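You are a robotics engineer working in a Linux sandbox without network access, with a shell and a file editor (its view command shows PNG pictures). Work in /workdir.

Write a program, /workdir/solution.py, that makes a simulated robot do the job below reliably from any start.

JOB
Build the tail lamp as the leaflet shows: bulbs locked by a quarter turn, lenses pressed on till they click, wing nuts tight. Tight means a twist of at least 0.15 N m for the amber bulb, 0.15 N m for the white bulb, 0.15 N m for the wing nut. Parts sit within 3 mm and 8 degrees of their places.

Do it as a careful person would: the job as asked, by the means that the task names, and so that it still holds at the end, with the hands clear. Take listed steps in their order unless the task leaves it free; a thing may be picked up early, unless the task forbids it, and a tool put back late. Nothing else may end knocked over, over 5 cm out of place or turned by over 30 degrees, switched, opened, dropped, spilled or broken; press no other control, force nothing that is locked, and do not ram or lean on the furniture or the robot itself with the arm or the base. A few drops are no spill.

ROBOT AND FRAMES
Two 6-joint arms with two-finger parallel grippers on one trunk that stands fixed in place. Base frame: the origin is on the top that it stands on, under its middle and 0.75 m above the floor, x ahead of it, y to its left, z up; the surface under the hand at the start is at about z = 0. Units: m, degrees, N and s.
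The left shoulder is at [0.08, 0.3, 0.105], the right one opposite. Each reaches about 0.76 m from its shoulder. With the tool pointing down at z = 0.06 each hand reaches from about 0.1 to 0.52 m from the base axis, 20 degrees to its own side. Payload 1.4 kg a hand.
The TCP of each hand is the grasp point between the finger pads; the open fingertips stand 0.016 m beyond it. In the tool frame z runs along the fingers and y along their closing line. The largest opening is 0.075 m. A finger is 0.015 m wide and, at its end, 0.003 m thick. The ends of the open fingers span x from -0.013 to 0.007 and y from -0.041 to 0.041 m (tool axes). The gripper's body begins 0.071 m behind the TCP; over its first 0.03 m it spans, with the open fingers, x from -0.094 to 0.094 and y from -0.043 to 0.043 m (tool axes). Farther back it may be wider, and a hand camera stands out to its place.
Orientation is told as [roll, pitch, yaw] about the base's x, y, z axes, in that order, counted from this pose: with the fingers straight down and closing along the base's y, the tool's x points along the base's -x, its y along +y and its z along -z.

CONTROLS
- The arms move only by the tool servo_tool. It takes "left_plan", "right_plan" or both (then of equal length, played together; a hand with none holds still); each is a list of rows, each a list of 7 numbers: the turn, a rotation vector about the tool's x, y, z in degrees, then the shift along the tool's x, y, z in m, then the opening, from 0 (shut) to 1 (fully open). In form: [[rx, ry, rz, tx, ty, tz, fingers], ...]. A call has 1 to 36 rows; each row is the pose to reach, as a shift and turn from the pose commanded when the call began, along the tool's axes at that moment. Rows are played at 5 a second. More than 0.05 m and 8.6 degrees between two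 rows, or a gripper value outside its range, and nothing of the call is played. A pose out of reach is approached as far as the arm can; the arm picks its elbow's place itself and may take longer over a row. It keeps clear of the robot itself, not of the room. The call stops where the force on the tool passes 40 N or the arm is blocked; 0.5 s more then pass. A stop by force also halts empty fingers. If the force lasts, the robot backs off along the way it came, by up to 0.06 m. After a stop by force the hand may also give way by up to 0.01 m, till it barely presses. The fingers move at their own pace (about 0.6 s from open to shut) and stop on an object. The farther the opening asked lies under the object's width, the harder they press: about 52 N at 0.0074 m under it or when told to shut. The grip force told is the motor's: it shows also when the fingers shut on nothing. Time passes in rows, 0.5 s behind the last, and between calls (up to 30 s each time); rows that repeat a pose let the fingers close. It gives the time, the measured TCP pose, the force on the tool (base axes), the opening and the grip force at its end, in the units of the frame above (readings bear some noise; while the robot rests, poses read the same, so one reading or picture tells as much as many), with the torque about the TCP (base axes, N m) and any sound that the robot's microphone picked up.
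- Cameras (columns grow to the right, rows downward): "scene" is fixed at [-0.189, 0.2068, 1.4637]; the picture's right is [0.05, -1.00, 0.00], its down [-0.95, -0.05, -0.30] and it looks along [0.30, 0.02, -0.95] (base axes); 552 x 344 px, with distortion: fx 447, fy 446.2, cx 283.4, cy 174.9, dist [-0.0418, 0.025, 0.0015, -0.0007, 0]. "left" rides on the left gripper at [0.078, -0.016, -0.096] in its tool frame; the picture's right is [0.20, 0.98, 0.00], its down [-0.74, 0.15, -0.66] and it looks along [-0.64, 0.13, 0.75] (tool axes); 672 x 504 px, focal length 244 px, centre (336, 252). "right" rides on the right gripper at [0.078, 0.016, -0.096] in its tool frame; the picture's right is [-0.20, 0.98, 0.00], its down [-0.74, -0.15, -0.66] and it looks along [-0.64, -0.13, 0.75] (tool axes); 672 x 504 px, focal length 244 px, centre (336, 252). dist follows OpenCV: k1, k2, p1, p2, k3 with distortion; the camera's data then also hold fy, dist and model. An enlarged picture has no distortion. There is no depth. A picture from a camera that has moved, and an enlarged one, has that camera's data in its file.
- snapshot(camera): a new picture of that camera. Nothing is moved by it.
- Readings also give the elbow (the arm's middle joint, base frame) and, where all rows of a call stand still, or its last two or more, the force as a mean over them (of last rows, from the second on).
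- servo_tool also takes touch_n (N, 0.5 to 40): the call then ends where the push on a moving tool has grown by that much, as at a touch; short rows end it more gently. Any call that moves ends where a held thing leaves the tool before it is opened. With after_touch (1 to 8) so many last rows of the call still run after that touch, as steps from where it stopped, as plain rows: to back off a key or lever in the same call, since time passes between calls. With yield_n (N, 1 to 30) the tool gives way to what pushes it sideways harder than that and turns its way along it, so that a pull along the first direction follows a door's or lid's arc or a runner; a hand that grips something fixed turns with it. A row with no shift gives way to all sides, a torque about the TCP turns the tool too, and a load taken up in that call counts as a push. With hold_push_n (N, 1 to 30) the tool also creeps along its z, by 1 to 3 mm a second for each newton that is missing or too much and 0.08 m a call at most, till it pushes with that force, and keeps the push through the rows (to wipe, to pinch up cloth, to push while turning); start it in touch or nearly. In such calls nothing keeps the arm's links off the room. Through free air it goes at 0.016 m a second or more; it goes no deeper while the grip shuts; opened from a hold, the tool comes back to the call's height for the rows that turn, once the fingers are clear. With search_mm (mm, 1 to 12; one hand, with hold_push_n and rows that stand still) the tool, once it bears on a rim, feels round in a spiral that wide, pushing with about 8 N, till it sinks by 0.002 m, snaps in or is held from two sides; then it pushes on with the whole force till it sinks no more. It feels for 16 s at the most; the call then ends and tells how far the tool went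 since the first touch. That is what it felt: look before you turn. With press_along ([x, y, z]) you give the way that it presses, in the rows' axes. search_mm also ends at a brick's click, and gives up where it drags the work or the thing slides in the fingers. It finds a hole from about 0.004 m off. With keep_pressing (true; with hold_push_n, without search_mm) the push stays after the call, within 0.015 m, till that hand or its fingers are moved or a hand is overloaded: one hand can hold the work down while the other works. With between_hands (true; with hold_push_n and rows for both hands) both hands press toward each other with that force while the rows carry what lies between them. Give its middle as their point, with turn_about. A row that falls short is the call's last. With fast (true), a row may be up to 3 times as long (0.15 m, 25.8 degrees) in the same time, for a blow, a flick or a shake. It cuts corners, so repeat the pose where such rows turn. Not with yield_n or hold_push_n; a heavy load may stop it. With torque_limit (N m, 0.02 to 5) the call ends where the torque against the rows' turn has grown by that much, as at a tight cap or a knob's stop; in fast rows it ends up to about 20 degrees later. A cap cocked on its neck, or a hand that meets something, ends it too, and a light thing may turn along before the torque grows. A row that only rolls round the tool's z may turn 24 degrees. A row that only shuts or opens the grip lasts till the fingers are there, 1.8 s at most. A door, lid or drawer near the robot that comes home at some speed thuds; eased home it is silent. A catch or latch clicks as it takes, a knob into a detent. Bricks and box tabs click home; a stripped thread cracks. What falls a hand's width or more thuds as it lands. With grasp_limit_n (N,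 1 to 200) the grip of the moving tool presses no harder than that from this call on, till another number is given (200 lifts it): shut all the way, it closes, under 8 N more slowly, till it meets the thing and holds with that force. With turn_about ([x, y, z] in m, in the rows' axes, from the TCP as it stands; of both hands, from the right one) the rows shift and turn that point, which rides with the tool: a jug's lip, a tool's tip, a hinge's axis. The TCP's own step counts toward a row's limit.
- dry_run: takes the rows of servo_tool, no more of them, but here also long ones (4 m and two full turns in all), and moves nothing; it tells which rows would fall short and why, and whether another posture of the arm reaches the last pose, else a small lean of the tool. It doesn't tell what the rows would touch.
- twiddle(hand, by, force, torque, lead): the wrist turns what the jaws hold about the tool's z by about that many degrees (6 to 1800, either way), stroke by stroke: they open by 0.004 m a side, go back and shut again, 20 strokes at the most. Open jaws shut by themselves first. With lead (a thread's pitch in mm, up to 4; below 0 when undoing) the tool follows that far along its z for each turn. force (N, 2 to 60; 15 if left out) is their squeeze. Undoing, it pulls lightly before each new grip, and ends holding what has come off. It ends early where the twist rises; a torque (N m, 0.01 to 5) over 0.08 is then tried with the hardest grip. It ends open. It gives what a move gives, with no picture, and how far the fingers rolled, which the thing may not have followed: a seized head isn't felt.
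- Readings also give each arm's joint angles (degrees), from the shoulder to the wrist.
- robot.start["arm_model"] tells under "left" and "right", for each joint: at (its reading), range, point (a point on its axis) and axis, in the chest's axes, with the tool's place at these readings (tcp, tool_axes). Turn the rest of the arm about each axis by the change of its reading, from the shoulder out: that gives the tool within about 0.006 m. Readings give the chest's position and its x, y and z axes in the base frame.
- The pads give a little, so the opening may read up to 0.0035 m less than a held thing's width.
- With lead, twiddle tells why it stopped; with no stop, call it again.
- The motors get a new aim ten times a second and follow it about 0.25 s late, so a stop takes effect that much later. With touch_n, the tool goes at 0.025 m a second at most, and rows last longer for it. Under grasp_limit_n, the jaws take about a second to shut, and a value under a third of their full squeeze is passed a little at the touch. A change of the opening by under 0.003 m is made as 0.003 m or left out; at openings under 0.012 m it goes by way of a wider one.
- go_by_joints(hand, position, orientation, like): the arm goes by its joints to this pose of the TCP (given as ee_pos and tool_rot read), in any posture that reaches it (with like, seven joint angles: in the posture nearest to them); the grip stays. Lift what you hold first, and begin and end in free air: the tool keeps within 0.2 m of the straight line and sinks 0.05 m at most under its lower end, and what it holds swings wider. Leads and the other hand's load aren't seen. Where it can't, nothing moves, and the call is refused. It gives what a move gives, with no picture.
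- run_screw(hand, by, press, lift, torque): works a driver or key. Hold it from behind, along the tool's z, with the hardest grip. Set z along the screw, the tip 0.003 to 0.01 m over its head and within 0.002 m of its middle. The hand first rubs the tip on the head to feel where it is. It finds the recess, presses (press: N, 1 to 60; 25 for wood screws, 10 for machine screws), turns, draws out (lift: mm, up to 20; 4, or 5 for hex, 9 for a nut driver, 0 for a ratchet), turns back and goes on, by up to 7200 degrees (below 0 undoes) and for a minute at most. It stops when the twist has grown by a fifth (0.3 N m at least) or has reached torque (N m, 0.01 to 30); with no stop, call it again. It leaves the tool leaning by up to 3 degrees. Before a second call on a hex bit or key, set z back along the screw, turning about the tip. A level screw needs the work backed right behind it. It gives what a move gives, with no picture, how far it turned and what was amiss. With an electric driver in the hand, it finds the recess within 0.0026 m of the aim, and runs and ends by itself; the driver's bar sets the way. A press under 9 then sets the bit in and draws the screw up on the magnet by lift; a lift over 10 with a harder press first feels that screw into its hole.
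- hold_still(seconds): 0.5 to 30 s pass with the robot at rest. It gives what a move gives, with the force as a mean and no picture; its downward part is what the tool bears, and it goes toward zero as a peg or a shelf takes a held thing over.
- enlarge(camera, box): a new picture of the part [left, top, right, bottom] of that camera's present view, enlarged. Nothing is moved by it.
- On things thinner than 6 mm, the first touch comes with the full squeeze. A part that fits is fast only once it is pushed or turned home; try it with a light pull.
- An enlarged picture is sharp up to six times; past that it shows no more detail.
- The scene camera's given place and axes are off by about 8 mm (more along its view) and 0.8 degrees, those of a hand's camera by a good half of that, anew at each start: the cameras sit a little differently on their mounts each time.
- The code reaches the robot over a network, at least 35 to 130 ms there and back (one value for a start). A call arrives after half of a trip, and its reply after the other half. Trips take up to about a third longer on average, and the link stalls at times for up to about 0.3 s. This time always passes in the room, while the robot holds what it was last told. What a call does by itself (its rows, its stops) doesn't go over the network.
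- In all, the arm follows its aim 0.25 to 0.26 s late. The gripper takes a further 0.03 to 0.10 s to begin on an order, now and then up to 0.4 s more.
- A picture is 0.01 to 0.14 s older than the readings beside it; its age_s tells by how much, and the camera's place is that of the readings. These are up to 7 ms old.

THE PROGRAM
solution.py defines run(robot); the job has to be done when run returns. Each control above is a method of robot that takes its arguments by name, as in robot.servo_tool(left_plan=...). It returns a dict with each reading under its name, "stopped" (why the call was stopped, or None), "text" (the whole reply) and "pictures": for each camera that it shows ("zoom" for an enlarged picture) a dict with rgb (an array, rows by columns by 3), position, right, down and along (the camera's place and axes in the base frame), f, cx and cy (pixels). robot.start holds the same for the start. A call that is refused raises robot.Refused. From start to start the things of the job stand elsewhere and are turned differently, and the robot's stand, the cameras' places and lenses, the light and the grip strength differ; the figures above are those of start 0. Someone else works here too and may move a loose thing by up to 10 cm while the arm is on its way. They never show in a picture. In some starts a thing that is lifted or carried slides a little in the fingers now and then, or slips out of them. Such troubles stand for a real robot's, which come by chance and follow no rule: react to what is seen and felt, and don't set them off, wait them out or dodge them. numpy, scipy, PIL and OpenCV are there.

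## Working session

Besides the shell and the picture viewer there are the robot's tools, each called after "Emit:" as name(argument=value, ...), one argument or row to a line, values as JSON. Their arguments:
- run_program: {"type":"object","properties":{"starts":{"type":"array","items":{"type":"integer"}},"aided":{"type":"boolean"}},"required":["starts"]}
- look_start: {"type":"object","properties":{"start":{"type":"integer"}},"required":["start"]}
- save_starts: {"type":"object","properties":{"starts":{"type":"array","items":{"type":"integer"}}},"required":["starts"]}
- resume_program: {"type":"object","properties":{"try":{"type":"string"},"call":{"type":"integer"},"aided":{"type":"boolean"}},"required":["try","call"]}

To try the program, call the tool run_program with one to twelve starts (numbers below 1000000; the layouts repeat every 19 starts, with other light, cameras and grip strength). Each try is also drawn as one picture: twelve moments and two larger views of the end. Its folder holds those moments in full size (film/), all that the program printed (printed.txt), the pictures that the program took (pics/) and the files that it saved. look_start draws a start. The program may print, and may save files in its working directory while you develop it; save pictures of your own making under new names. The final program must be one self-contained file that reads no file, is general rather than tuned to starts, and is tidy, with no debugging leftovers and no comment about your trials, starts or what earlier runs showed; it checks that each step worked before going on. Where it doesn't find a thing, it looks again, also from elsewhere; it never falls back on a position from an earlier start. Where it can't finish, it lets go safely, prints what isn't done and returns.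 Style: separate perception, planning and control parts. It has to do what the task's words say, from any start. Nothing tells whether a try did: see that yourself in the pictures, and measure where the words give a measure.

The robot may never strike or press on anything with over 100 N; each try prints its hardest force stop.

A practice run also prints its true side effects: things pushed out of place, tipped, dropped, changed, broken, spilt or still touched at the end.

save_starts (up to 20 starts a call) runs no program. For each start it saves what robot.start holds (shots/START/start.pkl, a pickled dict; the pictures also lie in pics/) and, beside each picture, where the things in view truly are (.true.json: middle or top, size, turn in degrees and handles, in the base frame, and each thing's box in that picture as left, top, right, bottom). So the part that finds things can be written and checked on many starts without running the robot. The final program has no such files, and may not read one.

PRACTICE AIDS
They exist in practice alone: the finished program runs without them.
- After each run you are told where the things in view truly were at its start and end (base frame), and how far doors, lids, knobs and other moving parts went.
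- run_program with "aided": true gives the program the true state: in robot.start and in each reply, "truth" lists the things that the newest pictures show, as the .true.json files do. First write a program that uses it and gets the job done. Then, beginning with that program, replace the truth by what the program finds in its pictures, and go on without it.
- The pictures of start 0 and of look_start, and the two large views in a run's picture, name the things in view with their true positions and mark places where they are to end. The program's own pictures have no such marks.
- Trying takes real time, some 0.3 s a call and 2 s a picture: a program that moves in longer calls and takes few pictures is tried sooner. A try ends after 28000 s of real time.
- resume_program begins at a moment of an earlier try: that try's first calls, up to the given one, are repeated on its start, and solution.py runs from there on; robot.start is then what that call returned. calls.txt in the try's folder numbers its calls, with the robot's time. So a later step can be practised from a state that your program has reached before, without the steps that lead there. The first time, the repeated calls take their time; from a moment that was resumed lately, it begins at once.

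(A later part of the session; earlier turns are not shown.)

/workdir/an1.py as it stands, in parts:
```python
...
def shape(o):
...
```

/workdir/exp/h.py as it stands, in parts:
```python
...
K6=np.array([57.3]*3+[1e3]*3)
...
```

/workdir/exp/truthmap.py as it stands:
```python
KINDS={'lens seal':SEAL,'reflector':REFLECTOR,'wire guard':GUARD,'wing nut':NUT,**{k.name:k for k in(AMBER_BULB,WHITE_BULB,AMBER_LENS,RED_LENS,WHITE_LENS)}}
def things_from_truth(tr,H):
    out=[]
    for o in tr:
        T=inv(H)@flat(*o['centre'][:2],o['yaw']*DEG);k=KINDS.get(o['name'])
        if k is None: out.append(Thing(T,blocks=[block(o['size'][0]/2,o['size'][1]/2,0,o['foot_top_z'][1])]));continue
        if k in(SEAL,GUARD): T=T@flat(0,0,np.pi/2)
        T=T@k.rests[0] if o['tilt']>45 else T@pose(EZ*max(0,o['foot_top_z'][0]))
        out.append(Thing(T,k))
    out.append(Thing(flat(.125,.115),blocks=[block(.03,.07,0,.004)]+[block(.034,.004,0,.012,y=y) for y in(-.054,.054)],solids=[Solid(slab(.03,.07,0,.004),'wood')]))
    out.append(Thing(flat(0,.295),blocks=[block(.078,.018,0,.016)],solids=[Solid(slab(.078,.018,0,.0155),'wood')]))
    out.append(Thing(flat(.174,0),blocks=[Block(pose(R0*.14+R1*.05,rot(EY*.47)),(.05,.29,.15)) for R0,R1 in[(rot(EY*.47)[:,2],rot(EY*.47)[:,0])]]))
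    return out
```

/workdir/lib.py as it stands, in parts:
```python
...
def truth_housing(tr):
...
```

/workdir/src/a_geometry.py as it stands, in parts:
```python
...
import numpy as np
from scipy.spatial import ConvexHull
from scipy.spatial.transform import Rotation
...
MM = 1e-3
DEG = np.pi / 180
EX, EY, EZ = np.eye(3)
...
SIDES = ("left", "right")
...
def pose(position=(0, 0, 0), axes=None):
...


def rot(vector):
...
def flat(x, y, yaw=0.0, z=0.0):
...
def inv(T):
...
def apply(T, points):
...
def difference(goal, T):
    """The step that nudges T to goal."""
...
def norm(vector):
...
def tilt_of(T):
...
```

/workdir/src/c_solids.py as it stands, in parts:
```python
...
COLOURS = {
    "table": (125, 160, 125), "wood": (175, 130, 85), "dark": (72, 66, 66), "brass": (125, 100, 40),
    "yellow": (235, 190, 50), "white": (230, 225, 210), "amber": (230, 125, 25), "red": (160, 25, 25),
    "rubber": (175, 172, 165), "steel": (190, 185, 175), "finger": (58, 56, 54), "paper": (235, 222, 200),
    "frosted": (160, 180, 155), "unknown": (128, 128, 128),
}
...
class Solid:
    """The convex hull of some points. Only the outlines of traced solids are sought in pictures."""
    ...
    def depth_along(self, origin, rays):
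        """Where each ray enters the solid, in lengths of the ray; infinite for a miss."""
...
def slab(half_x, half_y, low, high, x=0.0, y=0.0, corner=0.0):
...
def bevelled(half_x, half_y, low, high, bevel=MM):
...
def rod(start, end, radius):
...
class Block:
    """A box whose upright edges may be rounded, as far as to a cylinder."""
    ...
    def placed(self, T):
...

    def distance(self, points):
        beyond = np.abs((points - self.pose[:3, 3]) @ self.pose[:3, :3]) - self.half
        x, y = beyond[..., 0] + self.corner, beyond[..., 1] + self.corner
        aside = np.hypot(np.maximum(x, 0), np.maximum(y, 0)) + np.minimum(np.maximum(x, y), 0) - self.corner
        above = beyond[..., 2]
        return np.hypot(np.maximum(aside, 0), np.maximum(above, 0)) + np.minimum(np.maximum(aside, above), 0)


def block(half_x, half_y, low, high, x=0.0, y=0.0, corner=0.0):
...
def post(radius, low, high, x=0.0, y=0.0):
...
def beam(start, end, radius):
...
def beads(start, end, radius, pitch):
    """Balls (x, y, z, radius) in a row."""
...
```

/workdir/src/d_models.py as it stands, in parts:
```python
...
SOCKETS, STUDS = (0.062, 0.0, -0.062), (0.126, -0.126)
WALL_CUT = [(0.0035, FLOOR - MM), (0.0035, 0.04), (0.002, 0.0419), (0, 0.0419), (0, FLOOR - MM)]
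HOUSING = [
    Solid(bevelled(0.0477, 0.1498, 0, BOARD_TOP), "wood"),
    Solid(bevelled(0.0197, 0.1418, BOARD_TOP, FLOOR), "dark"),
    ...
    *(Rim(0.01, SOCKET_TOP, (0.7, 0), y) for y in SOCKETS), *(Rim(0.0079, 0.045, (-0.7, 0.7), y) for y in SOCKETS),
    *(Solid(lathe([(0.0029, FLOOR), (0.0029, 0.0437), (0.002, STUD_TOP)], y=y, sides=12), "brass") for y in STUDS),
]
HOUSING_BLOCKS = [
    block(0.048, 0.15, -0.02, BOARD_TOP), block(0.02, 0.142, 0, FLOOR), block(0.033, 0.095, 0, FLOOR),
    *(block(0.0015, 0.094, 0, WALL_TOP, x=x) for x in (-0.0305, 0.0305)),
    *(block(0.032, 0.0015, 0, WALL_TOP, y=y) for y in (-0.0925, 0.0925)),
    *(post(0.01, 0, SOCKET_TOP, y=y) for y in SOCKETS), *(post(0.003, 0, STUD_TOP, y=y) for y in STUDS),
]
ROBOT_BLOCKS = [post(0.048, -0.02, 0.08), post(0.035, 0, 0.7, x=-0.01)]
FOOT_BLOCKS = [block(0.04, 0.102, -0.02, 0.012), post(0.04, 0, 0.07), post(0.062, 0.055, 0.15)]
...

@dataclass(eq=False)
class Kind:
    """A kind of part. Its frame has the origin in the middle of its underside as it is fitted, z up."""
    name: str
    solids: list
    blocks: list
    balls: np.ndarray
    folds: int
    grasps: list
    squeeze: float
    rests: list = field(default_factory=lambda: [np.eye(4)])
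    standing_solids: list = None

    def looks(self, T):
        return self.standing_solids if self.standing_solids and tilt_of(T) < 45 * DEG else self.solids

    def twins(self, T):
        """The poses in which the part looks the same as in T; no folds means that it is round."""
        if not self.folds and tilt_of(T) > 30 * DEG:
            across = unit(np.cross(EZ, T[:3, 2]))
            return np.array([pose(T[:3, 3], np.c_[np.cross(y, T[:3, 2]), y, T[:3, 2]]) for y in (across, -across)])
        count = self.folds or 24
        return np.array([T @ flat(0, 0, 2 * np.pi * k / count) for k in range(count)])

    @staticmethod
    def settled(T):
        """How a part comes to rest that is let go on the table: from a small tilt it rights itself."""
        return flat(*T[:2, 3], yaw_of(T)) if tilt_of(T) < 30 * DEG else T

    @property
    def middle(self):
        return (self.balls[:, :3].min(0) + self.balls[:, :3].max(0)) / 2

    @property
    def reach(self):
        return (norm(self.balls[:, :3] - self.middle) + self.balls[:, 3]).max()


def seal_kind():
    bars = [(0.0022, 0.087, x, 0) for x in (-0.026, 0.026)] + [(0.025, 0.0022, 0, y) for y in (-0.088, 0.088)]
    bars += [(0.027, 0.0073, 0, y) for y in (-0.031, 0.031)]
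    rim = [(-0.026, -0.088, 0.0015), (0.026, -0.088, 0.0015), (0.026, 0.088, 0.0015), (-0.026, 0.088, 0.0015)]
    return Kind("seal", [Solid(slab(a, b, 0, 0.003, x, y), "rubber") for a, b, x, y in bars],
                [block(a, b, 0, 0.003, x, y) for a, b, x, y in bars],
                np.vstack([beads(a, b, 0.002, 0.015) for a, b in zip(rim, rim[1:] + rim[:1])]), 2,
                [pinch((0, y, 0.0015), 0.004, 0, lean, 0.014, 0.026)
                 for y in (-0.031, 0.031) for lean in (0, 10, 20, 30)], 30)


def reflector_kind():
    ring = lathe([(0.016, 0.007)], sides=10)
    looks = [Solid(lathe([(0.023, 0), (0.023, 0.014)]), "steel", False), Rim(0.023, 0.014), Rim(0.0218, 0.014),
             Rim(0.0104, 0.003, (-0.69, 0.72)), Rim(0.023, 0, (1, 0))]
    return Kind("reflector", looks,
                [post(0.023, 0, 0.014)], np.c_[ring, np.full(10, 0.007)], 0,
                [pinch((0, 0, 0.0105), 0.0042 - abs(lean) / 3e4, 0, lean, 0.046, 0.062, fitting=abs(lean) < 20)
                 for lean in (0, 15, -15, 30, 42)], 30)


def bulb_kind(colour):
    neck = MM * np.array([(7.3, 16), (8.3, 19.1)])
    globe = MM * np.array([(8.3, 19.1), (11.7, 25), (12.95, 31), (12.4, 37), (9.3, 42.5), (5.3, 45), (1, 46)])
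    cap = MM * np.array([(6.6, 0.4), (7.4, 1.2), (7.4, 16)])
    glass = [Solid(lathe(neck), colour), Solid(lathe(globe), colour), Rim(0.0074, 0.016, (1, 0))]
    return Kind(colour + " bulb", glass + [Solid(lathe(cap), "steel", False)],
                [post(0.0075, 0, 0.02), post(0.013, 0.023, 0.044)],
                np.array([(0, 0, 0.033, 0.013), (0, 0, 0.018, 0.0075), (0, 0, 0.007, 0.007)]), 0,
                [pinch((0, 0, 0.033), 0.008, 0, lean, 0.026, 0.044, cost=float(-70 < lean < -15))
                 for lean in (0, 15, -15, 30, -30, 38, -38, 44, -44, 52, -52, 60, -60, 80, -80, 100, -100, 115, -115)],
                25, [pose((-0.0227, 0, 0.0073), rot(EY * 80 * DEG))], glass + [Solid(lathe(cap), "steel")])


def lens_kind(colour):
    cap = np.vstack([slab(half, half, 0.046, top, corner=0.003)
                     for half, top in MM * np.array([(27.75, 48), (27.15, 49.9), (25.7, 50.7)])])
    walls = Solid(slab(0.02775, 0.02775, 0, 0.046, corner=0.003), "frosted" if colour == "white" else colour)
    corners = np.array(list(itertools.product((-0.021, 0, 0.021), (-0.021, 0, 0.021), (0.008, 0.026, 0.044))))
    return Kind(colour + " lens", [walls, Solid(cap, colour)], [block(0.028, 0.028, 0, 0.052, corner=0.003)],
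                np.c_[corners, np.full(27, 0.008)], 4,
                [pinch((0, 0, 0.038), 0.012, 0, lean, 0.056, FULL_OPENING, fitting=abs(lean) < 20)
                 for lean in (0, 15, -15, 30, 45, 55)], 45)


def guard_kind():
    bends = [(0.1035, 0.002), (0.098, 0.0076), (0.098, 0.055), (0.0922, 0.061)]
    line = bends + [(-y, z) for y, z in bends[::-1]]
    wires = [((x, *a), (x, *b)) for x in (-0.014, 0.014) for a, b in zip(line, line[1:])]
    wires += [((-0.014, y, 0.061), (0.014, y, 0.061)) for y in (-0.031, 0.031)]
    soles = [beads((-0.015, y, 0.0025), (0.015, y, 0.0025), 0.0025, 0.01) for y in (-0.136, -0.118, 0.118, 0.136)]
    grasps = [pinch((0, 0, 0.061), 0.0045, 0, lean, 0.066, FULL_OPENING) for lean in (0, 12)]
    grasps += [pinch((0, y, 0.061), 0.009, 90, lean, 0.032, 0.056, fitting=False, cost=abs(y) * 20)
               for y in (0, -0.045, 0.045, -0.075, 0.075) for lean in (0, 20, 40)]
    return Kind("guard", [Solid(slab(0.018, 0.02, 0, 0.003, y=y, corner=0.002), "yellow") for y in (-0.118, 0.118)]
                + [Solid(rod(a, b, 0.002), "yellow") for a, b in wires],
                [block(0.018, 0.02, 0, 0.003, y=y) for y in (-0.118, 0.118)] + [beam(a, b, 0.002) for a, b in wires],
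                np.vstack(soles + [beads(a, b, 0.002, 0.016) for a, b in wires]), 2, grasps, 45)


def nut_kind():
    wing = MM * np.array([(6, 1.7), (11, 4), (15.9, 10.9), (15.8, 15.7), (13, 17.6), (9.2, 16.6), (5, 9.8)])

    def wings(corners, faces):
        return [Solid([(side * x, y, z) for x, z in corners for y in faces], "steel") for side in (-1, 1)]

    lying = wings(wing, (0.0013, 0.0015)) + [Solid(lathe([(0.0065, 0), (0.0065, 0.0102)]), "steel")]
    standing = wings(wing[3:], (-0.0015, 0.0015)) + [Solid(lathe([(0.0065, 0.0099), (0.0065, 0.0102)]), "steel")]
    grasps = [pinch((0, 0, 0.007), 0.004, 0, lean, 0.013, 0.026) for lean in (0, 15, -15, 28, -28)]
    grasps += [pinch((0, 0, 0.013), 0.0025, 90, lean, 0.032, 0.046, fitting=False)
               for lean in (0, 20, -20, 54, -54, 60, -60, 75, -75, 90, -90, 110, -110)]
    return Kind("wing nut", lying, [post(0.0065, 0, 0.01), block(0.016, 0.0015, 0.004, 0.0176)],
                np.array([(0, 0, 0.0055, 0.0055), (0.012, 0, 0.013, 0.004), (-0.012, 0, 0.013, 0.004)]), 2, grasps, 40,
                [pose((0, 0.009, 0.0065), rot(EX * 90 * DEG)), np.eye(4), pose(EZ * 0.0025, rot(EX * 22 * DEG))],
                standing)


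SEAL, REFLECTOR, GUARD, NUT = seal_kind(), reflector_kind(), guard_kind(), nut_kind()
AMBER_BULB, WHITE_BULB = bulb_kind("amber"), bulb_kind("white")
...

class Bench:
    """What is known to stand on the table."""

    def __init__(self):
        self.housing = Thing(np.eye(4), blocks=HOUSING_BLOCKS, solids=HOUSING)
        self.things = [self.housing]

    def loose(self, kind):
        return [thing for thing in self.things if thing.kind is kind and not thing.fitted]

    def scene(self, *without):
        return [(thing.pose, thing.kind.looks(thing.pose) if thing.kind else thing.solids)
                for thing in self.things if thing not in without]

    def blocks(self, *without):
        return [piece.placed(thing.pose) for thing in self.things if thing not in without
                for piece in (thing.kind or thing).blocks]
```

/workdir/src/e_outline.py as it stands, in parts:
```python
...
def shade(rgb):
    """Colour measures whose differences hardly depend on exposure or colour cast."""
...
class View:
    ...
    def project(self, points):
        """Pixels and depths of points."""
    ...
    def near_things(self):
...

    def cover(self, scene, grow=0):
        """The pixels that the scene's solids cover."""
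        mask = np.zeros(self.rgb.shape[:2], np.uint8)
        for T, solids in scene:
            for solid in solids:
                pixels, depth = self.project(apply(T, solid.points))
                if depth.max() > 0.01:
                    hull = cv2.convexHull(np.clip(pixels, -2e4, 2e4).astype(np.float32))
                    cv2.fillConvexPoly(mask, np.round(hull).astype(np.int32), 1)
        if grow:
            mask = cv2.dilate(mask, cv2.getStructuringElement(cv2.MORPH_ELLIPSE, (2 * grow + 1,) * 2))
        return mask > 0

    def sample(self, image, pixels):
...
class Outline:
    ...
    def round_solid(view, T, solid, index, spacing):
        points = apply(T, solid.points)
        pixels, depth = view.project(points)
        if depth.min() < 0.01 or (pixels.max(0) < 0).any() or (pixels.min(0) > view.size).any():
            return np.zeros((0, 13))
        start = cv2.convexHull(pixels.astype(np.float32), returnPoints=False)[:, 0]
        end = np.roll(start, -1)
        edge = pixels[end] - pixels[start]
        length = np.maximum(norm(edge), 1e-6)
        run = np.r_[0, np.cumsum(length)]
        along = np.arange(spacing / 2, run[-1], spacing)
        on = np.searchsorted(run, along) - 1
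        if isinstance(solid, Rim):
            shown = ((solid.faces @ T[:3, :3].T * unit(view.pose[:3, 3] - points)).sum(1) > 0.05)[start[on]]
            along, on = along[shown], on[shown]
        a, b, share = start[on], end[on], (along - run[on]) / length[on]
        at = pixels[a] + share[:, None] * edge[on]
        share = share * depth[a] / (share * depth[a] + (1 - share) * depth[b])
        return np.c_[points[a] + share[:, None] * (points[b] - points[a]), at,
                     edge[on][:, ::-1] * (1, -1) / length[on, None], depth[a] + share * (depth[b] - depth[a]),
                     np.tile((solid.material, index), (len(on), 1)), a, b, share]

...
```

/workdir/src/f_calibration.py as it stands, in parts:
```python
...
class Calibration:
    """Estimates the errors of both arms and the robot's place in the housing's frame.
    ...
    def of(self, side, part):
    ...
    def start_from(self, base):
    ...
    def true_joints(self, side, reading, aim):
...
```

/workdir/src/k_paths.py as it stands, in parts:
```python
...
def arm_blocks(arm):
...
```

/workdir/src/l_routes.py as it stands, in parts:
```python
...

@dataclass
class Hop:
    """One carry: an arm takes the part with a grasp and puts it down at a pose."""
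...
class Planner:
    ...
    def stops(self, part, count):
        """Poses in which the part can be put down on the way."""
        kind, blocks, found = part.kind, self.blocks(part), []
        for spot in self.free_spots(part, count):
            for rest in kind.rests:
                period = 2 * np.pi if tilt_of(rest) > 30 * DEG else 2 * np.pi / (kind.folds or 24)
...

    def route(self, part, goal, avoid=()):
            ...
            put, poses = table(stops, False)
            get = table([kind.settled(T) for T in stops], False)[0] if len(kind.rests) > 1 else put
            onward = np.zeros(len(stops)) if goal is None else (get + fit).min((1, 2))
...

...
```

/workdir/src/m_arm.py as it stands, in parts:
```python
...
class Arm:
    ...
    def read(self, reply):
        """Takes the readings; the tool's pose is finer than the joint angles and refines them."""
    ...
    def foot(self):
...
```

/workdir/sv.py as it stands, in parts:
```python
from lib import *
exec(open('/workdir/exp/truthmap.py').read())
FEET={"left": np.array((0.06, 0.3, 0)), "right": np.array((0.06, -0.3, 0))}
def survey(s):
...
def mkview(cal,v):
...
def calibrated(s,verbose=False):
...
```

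View /workdir/tmp/a.png

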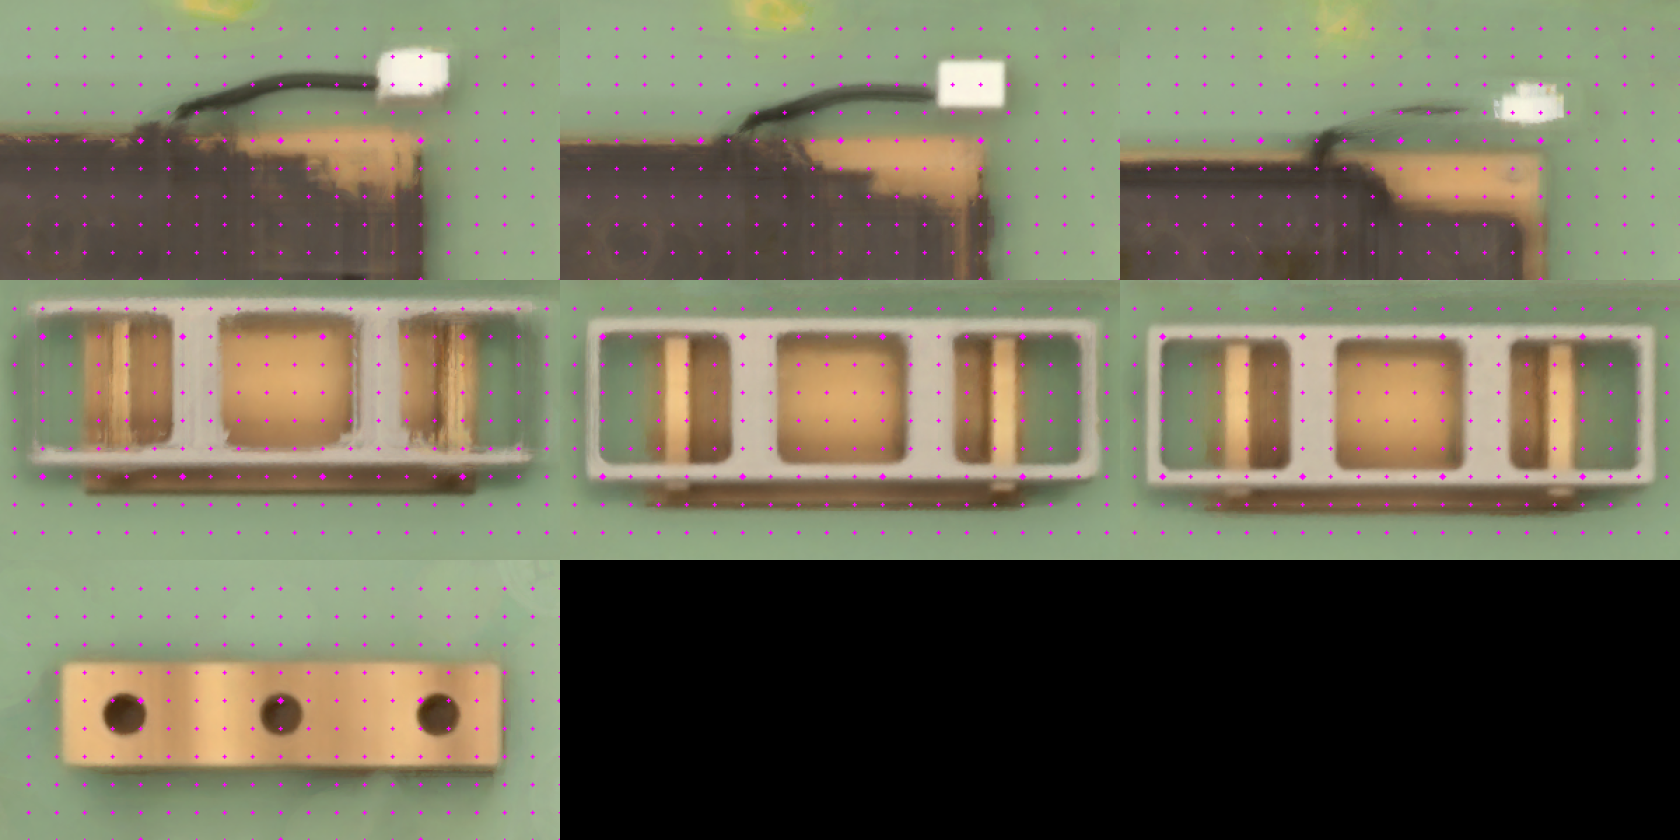

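```bash
cd /workdir; cp -r src tmp/src_ctx5; python3 - <<'E'
import re
p='src/d_models.py';s=open(p).read()
s=s.replace('''HOUSING = [
    Solid(bevelled''','''CABLE_WAY = MM * np.array([(33, -70, 24), (48, -69, 19), (60, -80, 6), (70, -105, 3), (70, -135, 4)])
CABLE = [Solid(slab(0.008, 0.012, 0, 0.011, 0.07, -0.147), "white", False),
         *(Solid(rod(a, b, 0.0024), "dark", False) for a, b in zip(CABLE_WAY, CABLE_WAY[1:]))]
HOUSING = [
    *CABLE,
    Solid(bevelled''')
s=s.replace('''for y in STUDS),
]
ROBOT_BLOCKS''','''for y in STUDS),
    block(0.008, 0.012, 0, 0.011, 0.07, -0.147), *(beam(a, b, 0.003) for a, b in zip(CABLE_WAY, CABLE_WAY[1:])),
]
ROBOT_BLOCKS''')
s=s.replace('''    """A kind of part. Its frame has the origin in the middle of its underside as it is fitted, z up."""
    name: str
    solids: list
    blocks: list
    balls: np.ndarray
    folds: int
    grasps: list
    squeeze: float
    rests: list = field(default_factory=lambda: [np.eye(4)])
    standing_solids: list = None
''','''    """A kind of thing. Its frame has the origin in the middle of its underside as it is fitted, z up.

    It is looked for in its rests, and may be put down in its stops. Only parts have grasps.
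    """
    name: str
    solids: list
    blocks: list
    folds: int
    balls: np.ndarray = None
    grasps: list = ()
    squeeze: float = 0.0
    rests: list = (np.eye(4),)
    stops: list = (np.eye(4),)
    standing_solids: list = None

    def __post_init__(self):
        points = np.vstack([solid.points for solid in self.solids])
        self.middle = (points.min(0) + points.max(0)) / 2
        self.reach = norm(points - self.middle).max()
''')
s=s[:s.index('''    @property
    def middle(self):
        return (self.balls''')].rstrip()+'\n\n\n'+s[s.index('def seal_kind'):]
s=s.replace('''                [block(a, b, 0, 0.003, x, y) for a, b, x, y in bars],
                np.vstack([beads(a, b, 0.002, 0.015) for a, b in zip(rim, rim[1:] + rim[:1])]), 2,''','''                [block(a, b, 0, 0.003, x, y) for a, b, x, y in bars], 2,
                np.vstack([beads(a, b, 0.002, 0.015) for a, b in zip(rim, rim[1:] + rim[:1])]),''')
s=s.replace("for lean in (0, 10, 20, 30)], 30)","for lean in (0, 10, 20, 30)], 30, [pose(EZ * 0.012), np.eye(4)])")
s=s.replace('''    return Kind("reflector", looks,
                [post(0.023, 0, 0.014)], np.c_[ring, np.full(10, 0.007)], 0,''','''    return Kind("reflector", looks, [post(0.023, 0, 0.014)], 0, np.c_[ring, np.full(10, 0.007)],''')
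s=s.replace('''post(0.013, 0.023, 0.044)],
                np.array([(0, 0, 0.033, 0.013), (0, 0, 0.018, 0.0075), (0, 0, 0.007, 0.007)]), 0,''','''post(0.013, 0.023, 0.044)], 0,
                np.array([(0, 0, 0.033, 0.013), (0, 0, 0.018, 0.0075), (0, 0, 0.007, 0.007)]),''')
s=s.replace('''25, [pose((-0.0227, 0, 0.0073), rot(EY * 80 * DEG))], glass''','''25, [lying, pose(EZ * 0.004)], [lying], glass''')
s=s.replace('''    return Kind(colour + " bulb"''','''    lying = pose((-0.0227, 0, 0.0073), rot(EY * 80 * DEG))
    return Kind(colour + " bulb"''')
s=s.replace('''corner=0.003)],
                np.c_[corners, np.full(27, 0.008)], 4,''','''corner=0.003)], 4,
                np.c_[corners, np.full(27, 0.008)],''')
s=s.replace('''for a, b in wires],
                np.vstack(soles + [beads(a, b, 0.002, 0.016) for a, b in wires]), 2, grasps, 45)''','''for a, b in wires],
                2, np.vstack(soles + [beads(a, b, 0.002, 0.016) for a, b in wires]), grasps, 45)''')
s=s[:s.index('    return Kind("wing nut"')]+'''    rests = [pose((0, 0.009, 0.0065), rot(EX * 90 * DEG)), np.eye(4)]
    return Kind("wing nut", lying, [post(0.0065, 0, 0.01), block(0.016, 0.0015, 0.004, 0.0176)], 2,
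                np.array([(0, 0, 0.0055, 0.0055), (0.012, 0, 0.013, 0.004), (-0.012, 0, 0.013, 0.004)]), grasps, 40,
                rests, rests + [pose(EZ * 0.0025, rot(EX * 22 * DEG))], standing)


def leaflet_kind():
    """A board that leans back on a stand; the origin is the middle of its lower edge."""
    lean = rot(EY * 27 * DEG)
    tent = [(x, y, z) for x, z in ((0, 0), (0, 0.004), (0.133, 0.265), (0.193, 0)) for y in (-0.21, 0.21)]
    return Kind("leaflet", [Solid(tent, "paper")],
                [Block(pose(lean @ (0.028, 0, 0.149), lean), (0.03, 0.213, 0.151)), block(0.04, 0.213, 0, 0.2, 0.153)], 1)


def seal_rest_kind():
    pieces = [(0.031, 0.07, 0, 0.004, 0, 0)] + [(0.031, 0.004, 0, 0.012, 0, y) for y in (-0.0575, 0.0575)]
    return Kind("seal rest", [Solid(slab(*piece), "wood") for piece in pieces], [block(*piece) for piece in pieces], 2)


LAMP = Kind("housing", HOUSING, HOUSING_BLOCKS, 2)
HOLDER = Kind("bulb holder", [Solid(bevelled(0.0783, 0.0185, 0, 0.0155), "wood")], [block(0.0785, 0.0185, 0, 0.0157)], 2)
LEAFLET, SEAL_REST = leaflet_kind(), seal_rest_kind()
'''+s[s.index('SEAL, REFLECTOR, GUARD, NUT ='):]
s=s[:s.index('@dataclass(eq=False)\nclass Thing')]+'''@dataclass(eq=False)
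class Thing:
    """Something on the bench."""
    kind: Kind
    pose: np.ndarray
    fitted: bool = False

    @property
    def middle(self):
        return apply(self.pose, self.kind.middle)


'''+s[s.index('@dataclass\nclass Load'):]
s=s[:s.index('class Bench')]+'''class Bench:
    """What is known to stand on the table, and what else has to be kept clear of."""

    def __init__(self):
        self.housing = Thing(LAMP, np.eye(4))
        self.things = [self.housing]
        self.clutter = []

    def loose(self, kind=None):
        return [thing for thing in self.things if thing.kind.grasps and not thing.fitted and kind in (None, thing.kind)]

    def scene(self, *without):
        return [(thing.pose, thing.kind.looks(thing.pose)) for thing in self.things if thing not in without]

    def blocks(self, *without):
        return self.clutter + [piece.placed(thing.pose) for thing in self.things if thing not in without
                               for piece in thing.kind.blocks]
'''
open(p,'w').write(s)
p='src/l_routes.py';s=open(p).read()
s=s.replace("for rest in kind.rests:","for rest in kind.stops:").replace("len(kind.rests) > 1","len(kind.stops) > 1")
open(p,'w').write(s)
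p='src/c_solids.py';s=open(p).read()
s=s.replace('''    def distance(self, points):
        beyond''','''    def solid(self):
        return Solid(apply(self.pose, slab(*self.half[:2], -self.half[2], self.half[2], corner=0.99 * self.corner)),
                     "unknown")

    def distance(self, points):
        beyond''')
open(p,'w').write(s)
p='exp/truthmap.py';s=open(p).read()
s=s[:s.index('def things_from')]+'''def things_from_truth(tr,H):
    out=[]
    for o in tr:
        T=inv(H)@flat(*o['centre'][:2],o['yaw']*DEG);k=KINDS.get(o['name'])
        if k is None: continue
        if k in(SEAL,GUARD): T=T@flat(0,0,np.pi/2)
        T=T@k.rests[0] if o['tilt']>45 else T@pose(EZ*max(0,o['foot_top_z'][0]))
        out.append(Thing(k,T))
    return out
'''
open(p,'w').write(s)
E
cat > src/h_charts.py <<'E'


# ======================================================================================
# Perception: finding things by their colours in wide pictures
# ======================================================================================

# Each tint's shade against the table's: the mean and the spread of the three measures, and how unusual it is.
TINTS = {
    "table": ((0, 0, -0.03), (0.07, 0.04, 0.12), 0.0), "dark": ((0.41, 0.12, -0.3), (0.12, 0.06, 0.1), 0.5),
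    "grey": ((0.32, 0.1, -0.04), (0.09, 0.05, 0.07), 0.5), "white": ((0.29, 0.12, 0.1), (0.08, 0.06, 0.04), 0.5),
    "wood": ((0.69, -0.15, -0.08), (0.1, 0.08, 0.1), 0.5), "amber": ((1.3, -0.7, -0.1), (0.3, 0.3, 0.12), 1.5),
    "yellow": ((0.52, -0.75, 0.05), (0.12, 0.2, 0.08), 1.5), "red": ((2.4, 0, -0.38), (0.55, 0.1, 0.12), 1.5),
}
# How much each tint speaks for a material.
SUPPORT = {
    "table": {"table": 1}, "dark": {"dark": 1}, "brass": {"dark": 1, "wood": 1, "yellow": 1}, "wood": {"wood": 1},
    "yellow": {"yellow": 1}, "amber": {"amber": 1, "yellow": 0.5, "wood": 0.2}, "red": {"red": 1},
    "white": {"white": 1, "grey": 0.5}, "rubber": {"grey": 1, "white": 0.7},
    "steel": {"grey": 1, "white": 1, "dark": 0.6}, "frosted": {"grey": 1, "white": 1},
    "paper": {"white": 1, "grey": 1, "wood": 0.6, "dark": 0.6, "amber": 0.6, "yellow": 0.6, "red": 0.6},
}
SUPPORT = np.array([[SUPPORT.get(material, {}).get(tint, 0) for tint in TINTS] for material in COLOURS], np.float32)


def table_shade(views):
    """The shade of the table in one camera's pictures: the commonest greenish one below it."""
    shades = np.vstack([shade(view.rgb[::8, ::8])[steepness(view)[::8, ::8] > 0.6] for view in views])
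    green = shades[(shades[:, 0] < -0.02) & (shades[:, 1] < -0.08) & (shades[:, 2] > 1.65)]
    return np.median(green if len(green) > 100 else shades, 0)


def steepness(view):
    """For each pixel, the sine of the angle by which it looks down."""
    x, y = ((np.arange(size, dtype=np.float32) - centre) / view.focal for size, centre in zip(view.size, view.centre))
    right, down, along = view.pose[2, :3].astype(np.float32)
    return -(right * x + down * y[:, None] + along) / np.sqrt(1 + x ** 2 + y[:, None] ** 2)


class Sight:
    """A wide picture as tints, with the weight of each pixel and the height below which known things hide it."""

    def __init__(self, view, table, robot):
        self.view = view
        offset = shade(cv2.blur(view.rgb, (2, 2), anchor=(0, 0)) / 2 + cv2.blur(view.rgb, (2, 2)) / 2) - table
        misfit = [(((offset - np.float32(mean)) / np.float32(spread)) ** 2).sum(-1) / 2 + unusual
                  for mean, spread, unusual in TINTS.values()]
        self.tints = np.argmin(misfit, 0).astype(np.uint8)
        self.weight = np.clip(steepness(view) - 0.35, 0, None) * ~view.cover(robot + view.near_things(), 6)
        self.hidden = np.zeros(self.tints.shape, np.float32)

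    def hide(self, scene):
        self.hidden[:] = -1
        solids = [(apply(T, solid.points)[:, 2].max(), T, solid) for T, some in scene for solid in some if solid.radius]
        for top, T, solid in sorted(solids, key=lambda entry: entry[0]):
            self.view.paint(self.hidden, T, solid, top, 3)

    def lay_on(self, origin, cell, shape):
        """Tints and weights on a level grid."""
        view = self.view
        lens = np.array([(view.focal, 0, view.centre[0]), (0, view.focal, view.centre[1]), (0, 0, 1)])
        mapping = lens @ view.pose[:3, :3].T @ np.c_[EY * cell, EX * cell, origin - view.pose[:3, 3]]
        tints, weight, hidden = (cv2.warpPerspective(image, mapping, shape[::-1],
                                                     flags=cv2.INTER_NEAREST | cv2.WARP_INVERSE_MAP)
                                 for image in (self.tints, self.weight, self.hidden))
        return tints, weight * (hidden < origin[2] + 0.002)


def pattern(T, solids, cell, count=200):
    """Points on a body as seen from above, and round it: x, y, z, material and weight."""
    points = np.vstack([apply(T, solid.points) for solid in solids])
    margin = 4 * cell
    xs, ys = (np.arange(low - margin, high + margin, cell / 2) for low, high in zip(points.min(0), points.max(0)[:2]))
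    grid = np.stack(np.meshgrid(xs, ys, indexing="ij"), -1)
    eye = EZ * 20
    rays = (np.c_[grid.reshape(-1, 2), np.zeros(grid[..., 0].size)] - eye) @ T[:3, :3]
    solids = [solid for solid in solids if solid.radius]
    depths = np.array([solid.depth_along(apply(inv(T), eye), rays) for solid in solids]).reshape(-1, *grid.shape[:2])
    materials = np.array([solid.material for solid in solids])[depths.argmin(0)]
    heights = eye[2] * (1 - depths.min(0))
    inside = np.isfinite(heights)
    away, nearest = distance_transform_edt(~inside, cell / 2, return_indices=True)
    table = np.dstack([grid, heights[tuple(nearest)], materials[tuple(nearest)]])
    rows, random = [], np.random.default_rng(0)
    for where, sign in ((inside, 1), ((away > 1.2 * cell) & (away < margin), -1)):
        chosen = random.permutation(table[where])[:count]
        rows.append(np.c_[chosen, np.full(len(chosen), sign / len(chosen))])
    return np.vstack(rows)


class Chart:
    """What some sights show of a stretch of the table: at each height, the share of each tint in each cell."""

    def __init__(self, sights, scene, low, high, cell):
        self.sights, self.cell = sights, cell
        self.low, self.shape = np.array(low), tuple(np.ceil(np.subtract(high, low) / cell).astype(int) + 1)
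        self.layers = {}
        for sight in sights:
            sight.hide(scene)

    def layer(self, height):
        if height not in self.layers:
            votes = np.zeros((len(TINTS), self.shape[0] * self.shape[1]), np.float32)
            for sight in self.sights:
                tints, weight = sight.lay_on(np.r_[self.low, height], self.cell, self.shape)
                votes[tints.ravel(), np.arange(tints.size)] += weight.ravel()
            self.layers[height] = (votes / (votes.sum(0) + 0.02)).reshape(-1, *self.shape)
        return self.layers[height]

    def match(self, kind, rest, solids=None):
        """How well a kind matches at best when it lies in the given rest, and its pose there."""
        points = pattern(rest, solids or kind.looks(rest), self.cell)
        reach = norm(points[:, :2]).max()
        pad, level = int(reach / self.cell) + 2, 2 * self.cell
        keys = [(round(z / level) * level, int(material)) for z, material in points[:, 2:4]]
        support = {key: np.pad(np.tensordot(SUPPORT[key[1]], self.layer(key[0]), 1), pad) for key in set(keys)}
        period = 2 * np.pi if tilt_of(rest) > 30 * DEG else 2 * np.pi / kind.folds if kind.folds else 1e-3
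        best = (-1.0, None)
        for yaw in np.linspace(0, period, int(np.ceil(period * reach / (2 * self.cell))), endpoint=False):
            total = np.zeros(self.shape, np.float32)
            cells = np.round(apply(flat(0, 0, yaw), points[:, :3])[:, :2] / self.cell).astype(int) + pad
            for (i, j), key, weight in zip(cells, keys, points[:, 4]):
                cv2.scaleAdd(support[key][i:i + self.shape[0], j:j + self.shape[1]], weight, total, total)
            if total.max() > best[0]:
                at = self.low + self.cell * np.array(np.unravel_index(total.argmax(), self.shape))
                best = (float(total.max()), flat(*at, yaw) @ rest)
        return best
E
python3 - <<'E'
p='/workdir/src/e_outline.py';s=open(p).read()
s=s.replace('''    def cover(self, scene, grow=0):
        """The pixels that the scene's solids cover."""
        mask = np.zeros(self.rgb.shape[:2], np.uint8)
        for T, solids in scene:
            for solid in solids:
                pixels, depth = self.project(apply(T, solid.points))
                if depth.max() > 0.01:
                    hull = cv2.convexHull(np.clip(pixels, -2e4, 2e4).astype(np.float32))
                    cv2.fillConvexPoly(mask, np.round(hull).astype(np.int32), 1)
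        if grow:
            mask = cv2.dilate(mask, cv2.getStructuringElement(cv2.MORPH_ELLIPSE, (2 * grow + 1,) * 2))
        return mask > 0
''','''    def paint(self, image, T, solid, value, grow):
        """Writes a value into the pixels that a solid covers, and some more round them."""
        pixels, depth = self.project(apply(T, solid.points))
        if depth.max() > 0.01:
            hull = np.round(cv2.convexHull(np.clip(pixels, -2e4, 2e4).astype(np.float32))).astype(np.int32)
            cv2.fillConvexPoly(image, hull, value)
            cv2.polylines(image, [hull], True, value, 2 * grow - 1)

    def cover(self, scene, grow):
        mask = np.zeros(self.rgb.shape[:2], np.uint8)
        for T, solids in scene:
            for solid in solids:
                self.paint(mask, T, solid, 1, grow)
        return mask > 0
''')
open(p,'w').write(s)
p='/workdir/src/a_geometry.py';s=open(p).read()
s=s.replace("from scipy.spatial import ConvexHull","from scipy.ndimage import distance_transform_edt\nfrom scipy.spatial import ConvexHull")
open(p,'w').write(s)
E
cat >> sv.py <<'E'
ALL=[0,20,2,22,23,24,6,26,27,9,29,30,12,13,33,34,35,36]
class Stance:
    def __init__(s,cal,side,reading): s.joints=cal.true_joints(side,reading,reading);s.foot=cal.foot(side)
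def robot_scene(cal,v):
    o=SIDES[1-SIDES.index(v['side'])]
    b=[p.placed(cal.base) for p in ROBOT_BLOCKS]+[p.placed(cal.foot(k)) for k in SIDES for p in FOOT_BLOCKS]+arm_blocks(Stance(cal,o,v['other']))+arm_blocks(Stance(cal,v['side'],v['reading']))[:1]
    return [(np.eye(4),[p.solid() for p in b])]
def sights(d,cal):
    V=[mkview(cal,v) for v in d['views']];ref={k:table_shade([w for w,v in zip(V,d['views']) if v['side']==k]) for k in SIDES}
    return [Sight(w,ref[v['side']],robot_scene(cal,v)) for w,v in zip(V,d['views'])]
PAL=np.array([(60,150,60),(30,30,30),(140,140,160),(255,255,255),(170,120,70),(255,120,0),(255,255,0),(220,0,0)],np.float32)
E
cat > t26.py <<'E'
from sv import *
d,cal,H=calibrated(int(sys.argv[1]));t=time.time();S=sights(d,cal);print(time.time()-t)
grid([np.hstack([s.view.rgb,PAL[s.tints]*(.35+.65*(s.weight>0))[...,None]]).astype(np.uint8) for s in S[2:22:2]],2,sc=.6)
E
python3 t26.py 29
```

```text
2.228469133377075
```

View /workdir/tmp/a.png

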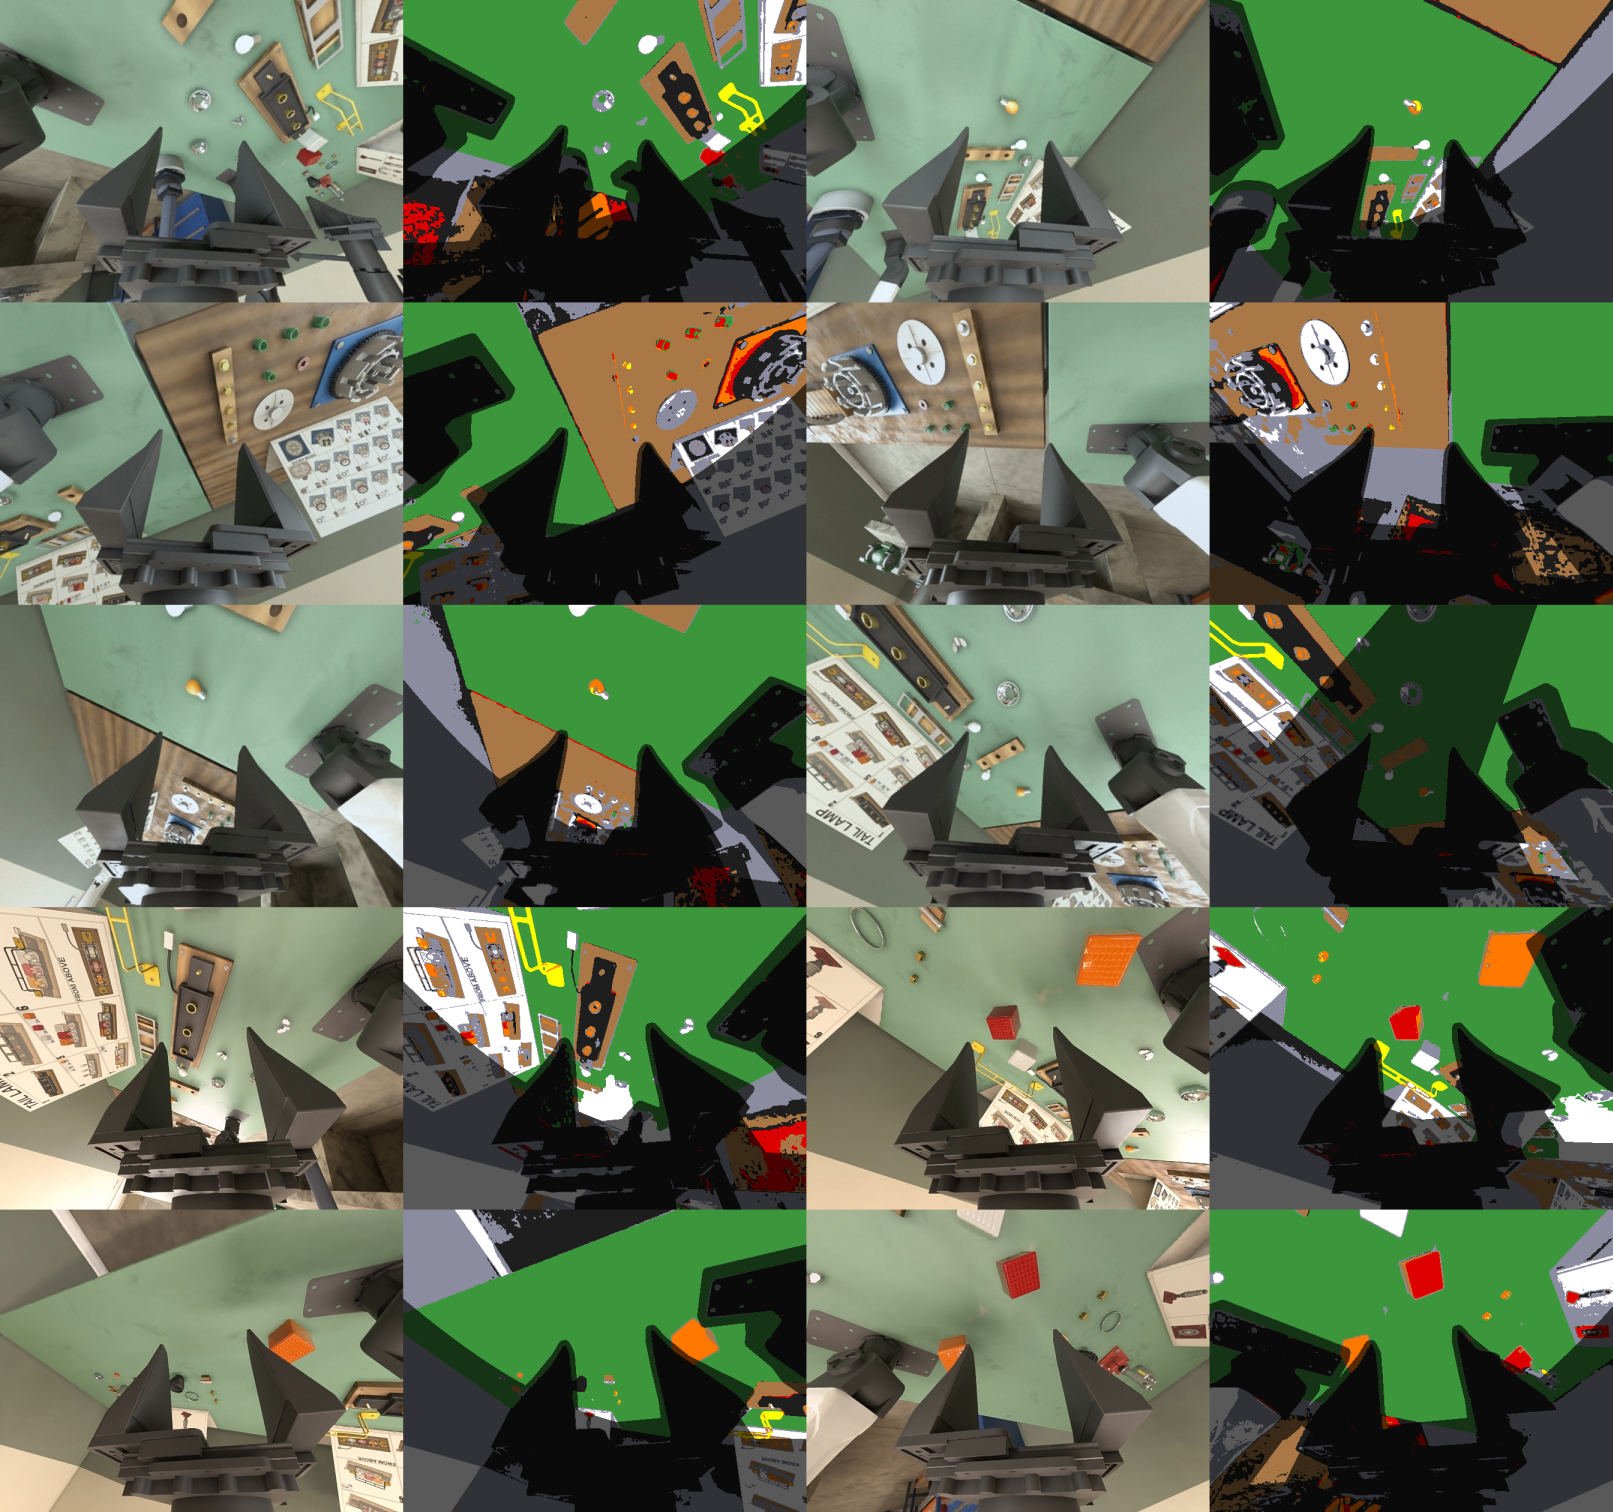

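```bash
cd /workdir; python3 - <<'E'
p='/workdir/src/e_outline.py';s=open(p).read()
s=s.replace('''        pixels, depth = self.project(apply(T, solid.points))
        if depth.max() > 0.01:
            hull = np.round(cv2.convexHull(np.clip(pixels, -2e4, 2e4).astype(np.float32))).astype(np.int32)
''','''        points = apply(T, solid.points)
        depth = self.project(points)[1] - 0.015
        front, behind = depth > 0, depth <= 0
        if front.any():
            share = depth[front, None] / (depth[front, None] - depth[behind])
            cuts = points[front, None] + share[..., None] * (points[behind] - points[front, None])
            pixels = self.project(np.vstack([points[front], cuts.reshape(-1, 3)]))[0]
            hull = np.round(cv2.convexHull(pixels.astype(np.float32))).astype(np.int32)
''')
open(p,'w').write(s)
p='/workdir/src/h_charts.py';s=open(p).read()
s=s.replace('''(0.55, 0.1, 0.12), 1.5),
''','''(0.55, 0.1, 0.12), 1.5),
    "other": ((0, 0, 0), (9, 9, 9), 7.0),
''')
s=s.replace('shade(cv2.blur(view.rgb, (2, 2), anchor=(0, 0)) / 2 + cv2.blur(view.rgb, (2, 2)) / 2)','shade(cv2.GaussianBlur(view.rgb, (3, 3), 0.6))')
open(p,'w').write(s)
E
sed -i 's/(220,0,0)\]/(220,0,0),(0,0,255)]/' sv.py
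cat > t27.py <<'E'
from sv import *
ims=[]
for s in ALL:
    d=survey(s);cal=Calibration(FEET);cal.fingertips=d['tips'];cal.start_from(np.eye(4));t=time.time();S=sights(d,cal);t1=time.time()
    C=Chart(S,[],(-.05,-.8),(.85,.8),.006);sc,T=C.match(LAMP,np.eye(4));H=truth_housing(d['truth']);e=difference(T,H)*K6
    print(s,round(t1-t,1),round(time.time()-t1,1),round(sc,2),e[2:5])
    ims.append(np.tensordot(C.layer(0.),PAL,(0,0))[::-1,::-1].astype(np.uint8))
grid(ims,4,sc=1.6)
E
python3 t27.py
```

```text
0 2.4 0.3 0.54 [ 0. -2. -6.]
20 2.4 0.3 0.46 [ 176.62  406.   -540.  ]
2 2.3 0.3 0.54 [ 0. 10.  6.]
22 2.2 0.3 0.57 [3.4 4.  2. ]
23 2.3 0.3 0.53 [ 176.62  388.   -454.  ]
24 2.3 0.3 0.6 [ 4.4   6.99 -8.2 ]
6 2.3 0.3 0.62 [ -1.85  -0.89 -16.2 ]
26 2.3 0.3 0.53 [ 0. 16.  2.]
27 2.4 0.3 0.56 [176.62  -2.    -0.  ]
9 2.3 0.3 0.57 [ 3.4 10.   0. ]
29 2.4 0.3 0.63 [ 0. -2. -8.]
30 2.4 0.3 0.64 [ 0.  4. -4.]
12 2.3 0.3 0.55 [0. 4. 2.]
13 2.3 0.3 0.51 [ 0.  4. -2.]
33 2.3 0.3 0.5 [ 0.  4. -0.]
34 2.2 0.3 0.51 [ 173.22  430.   -484.  ]
35 2.2 0.3 0.59 [176.62   4.    -2.  ]
36 2.3 0.3 0.57 [ 3.4 -2.  -0. ]
```

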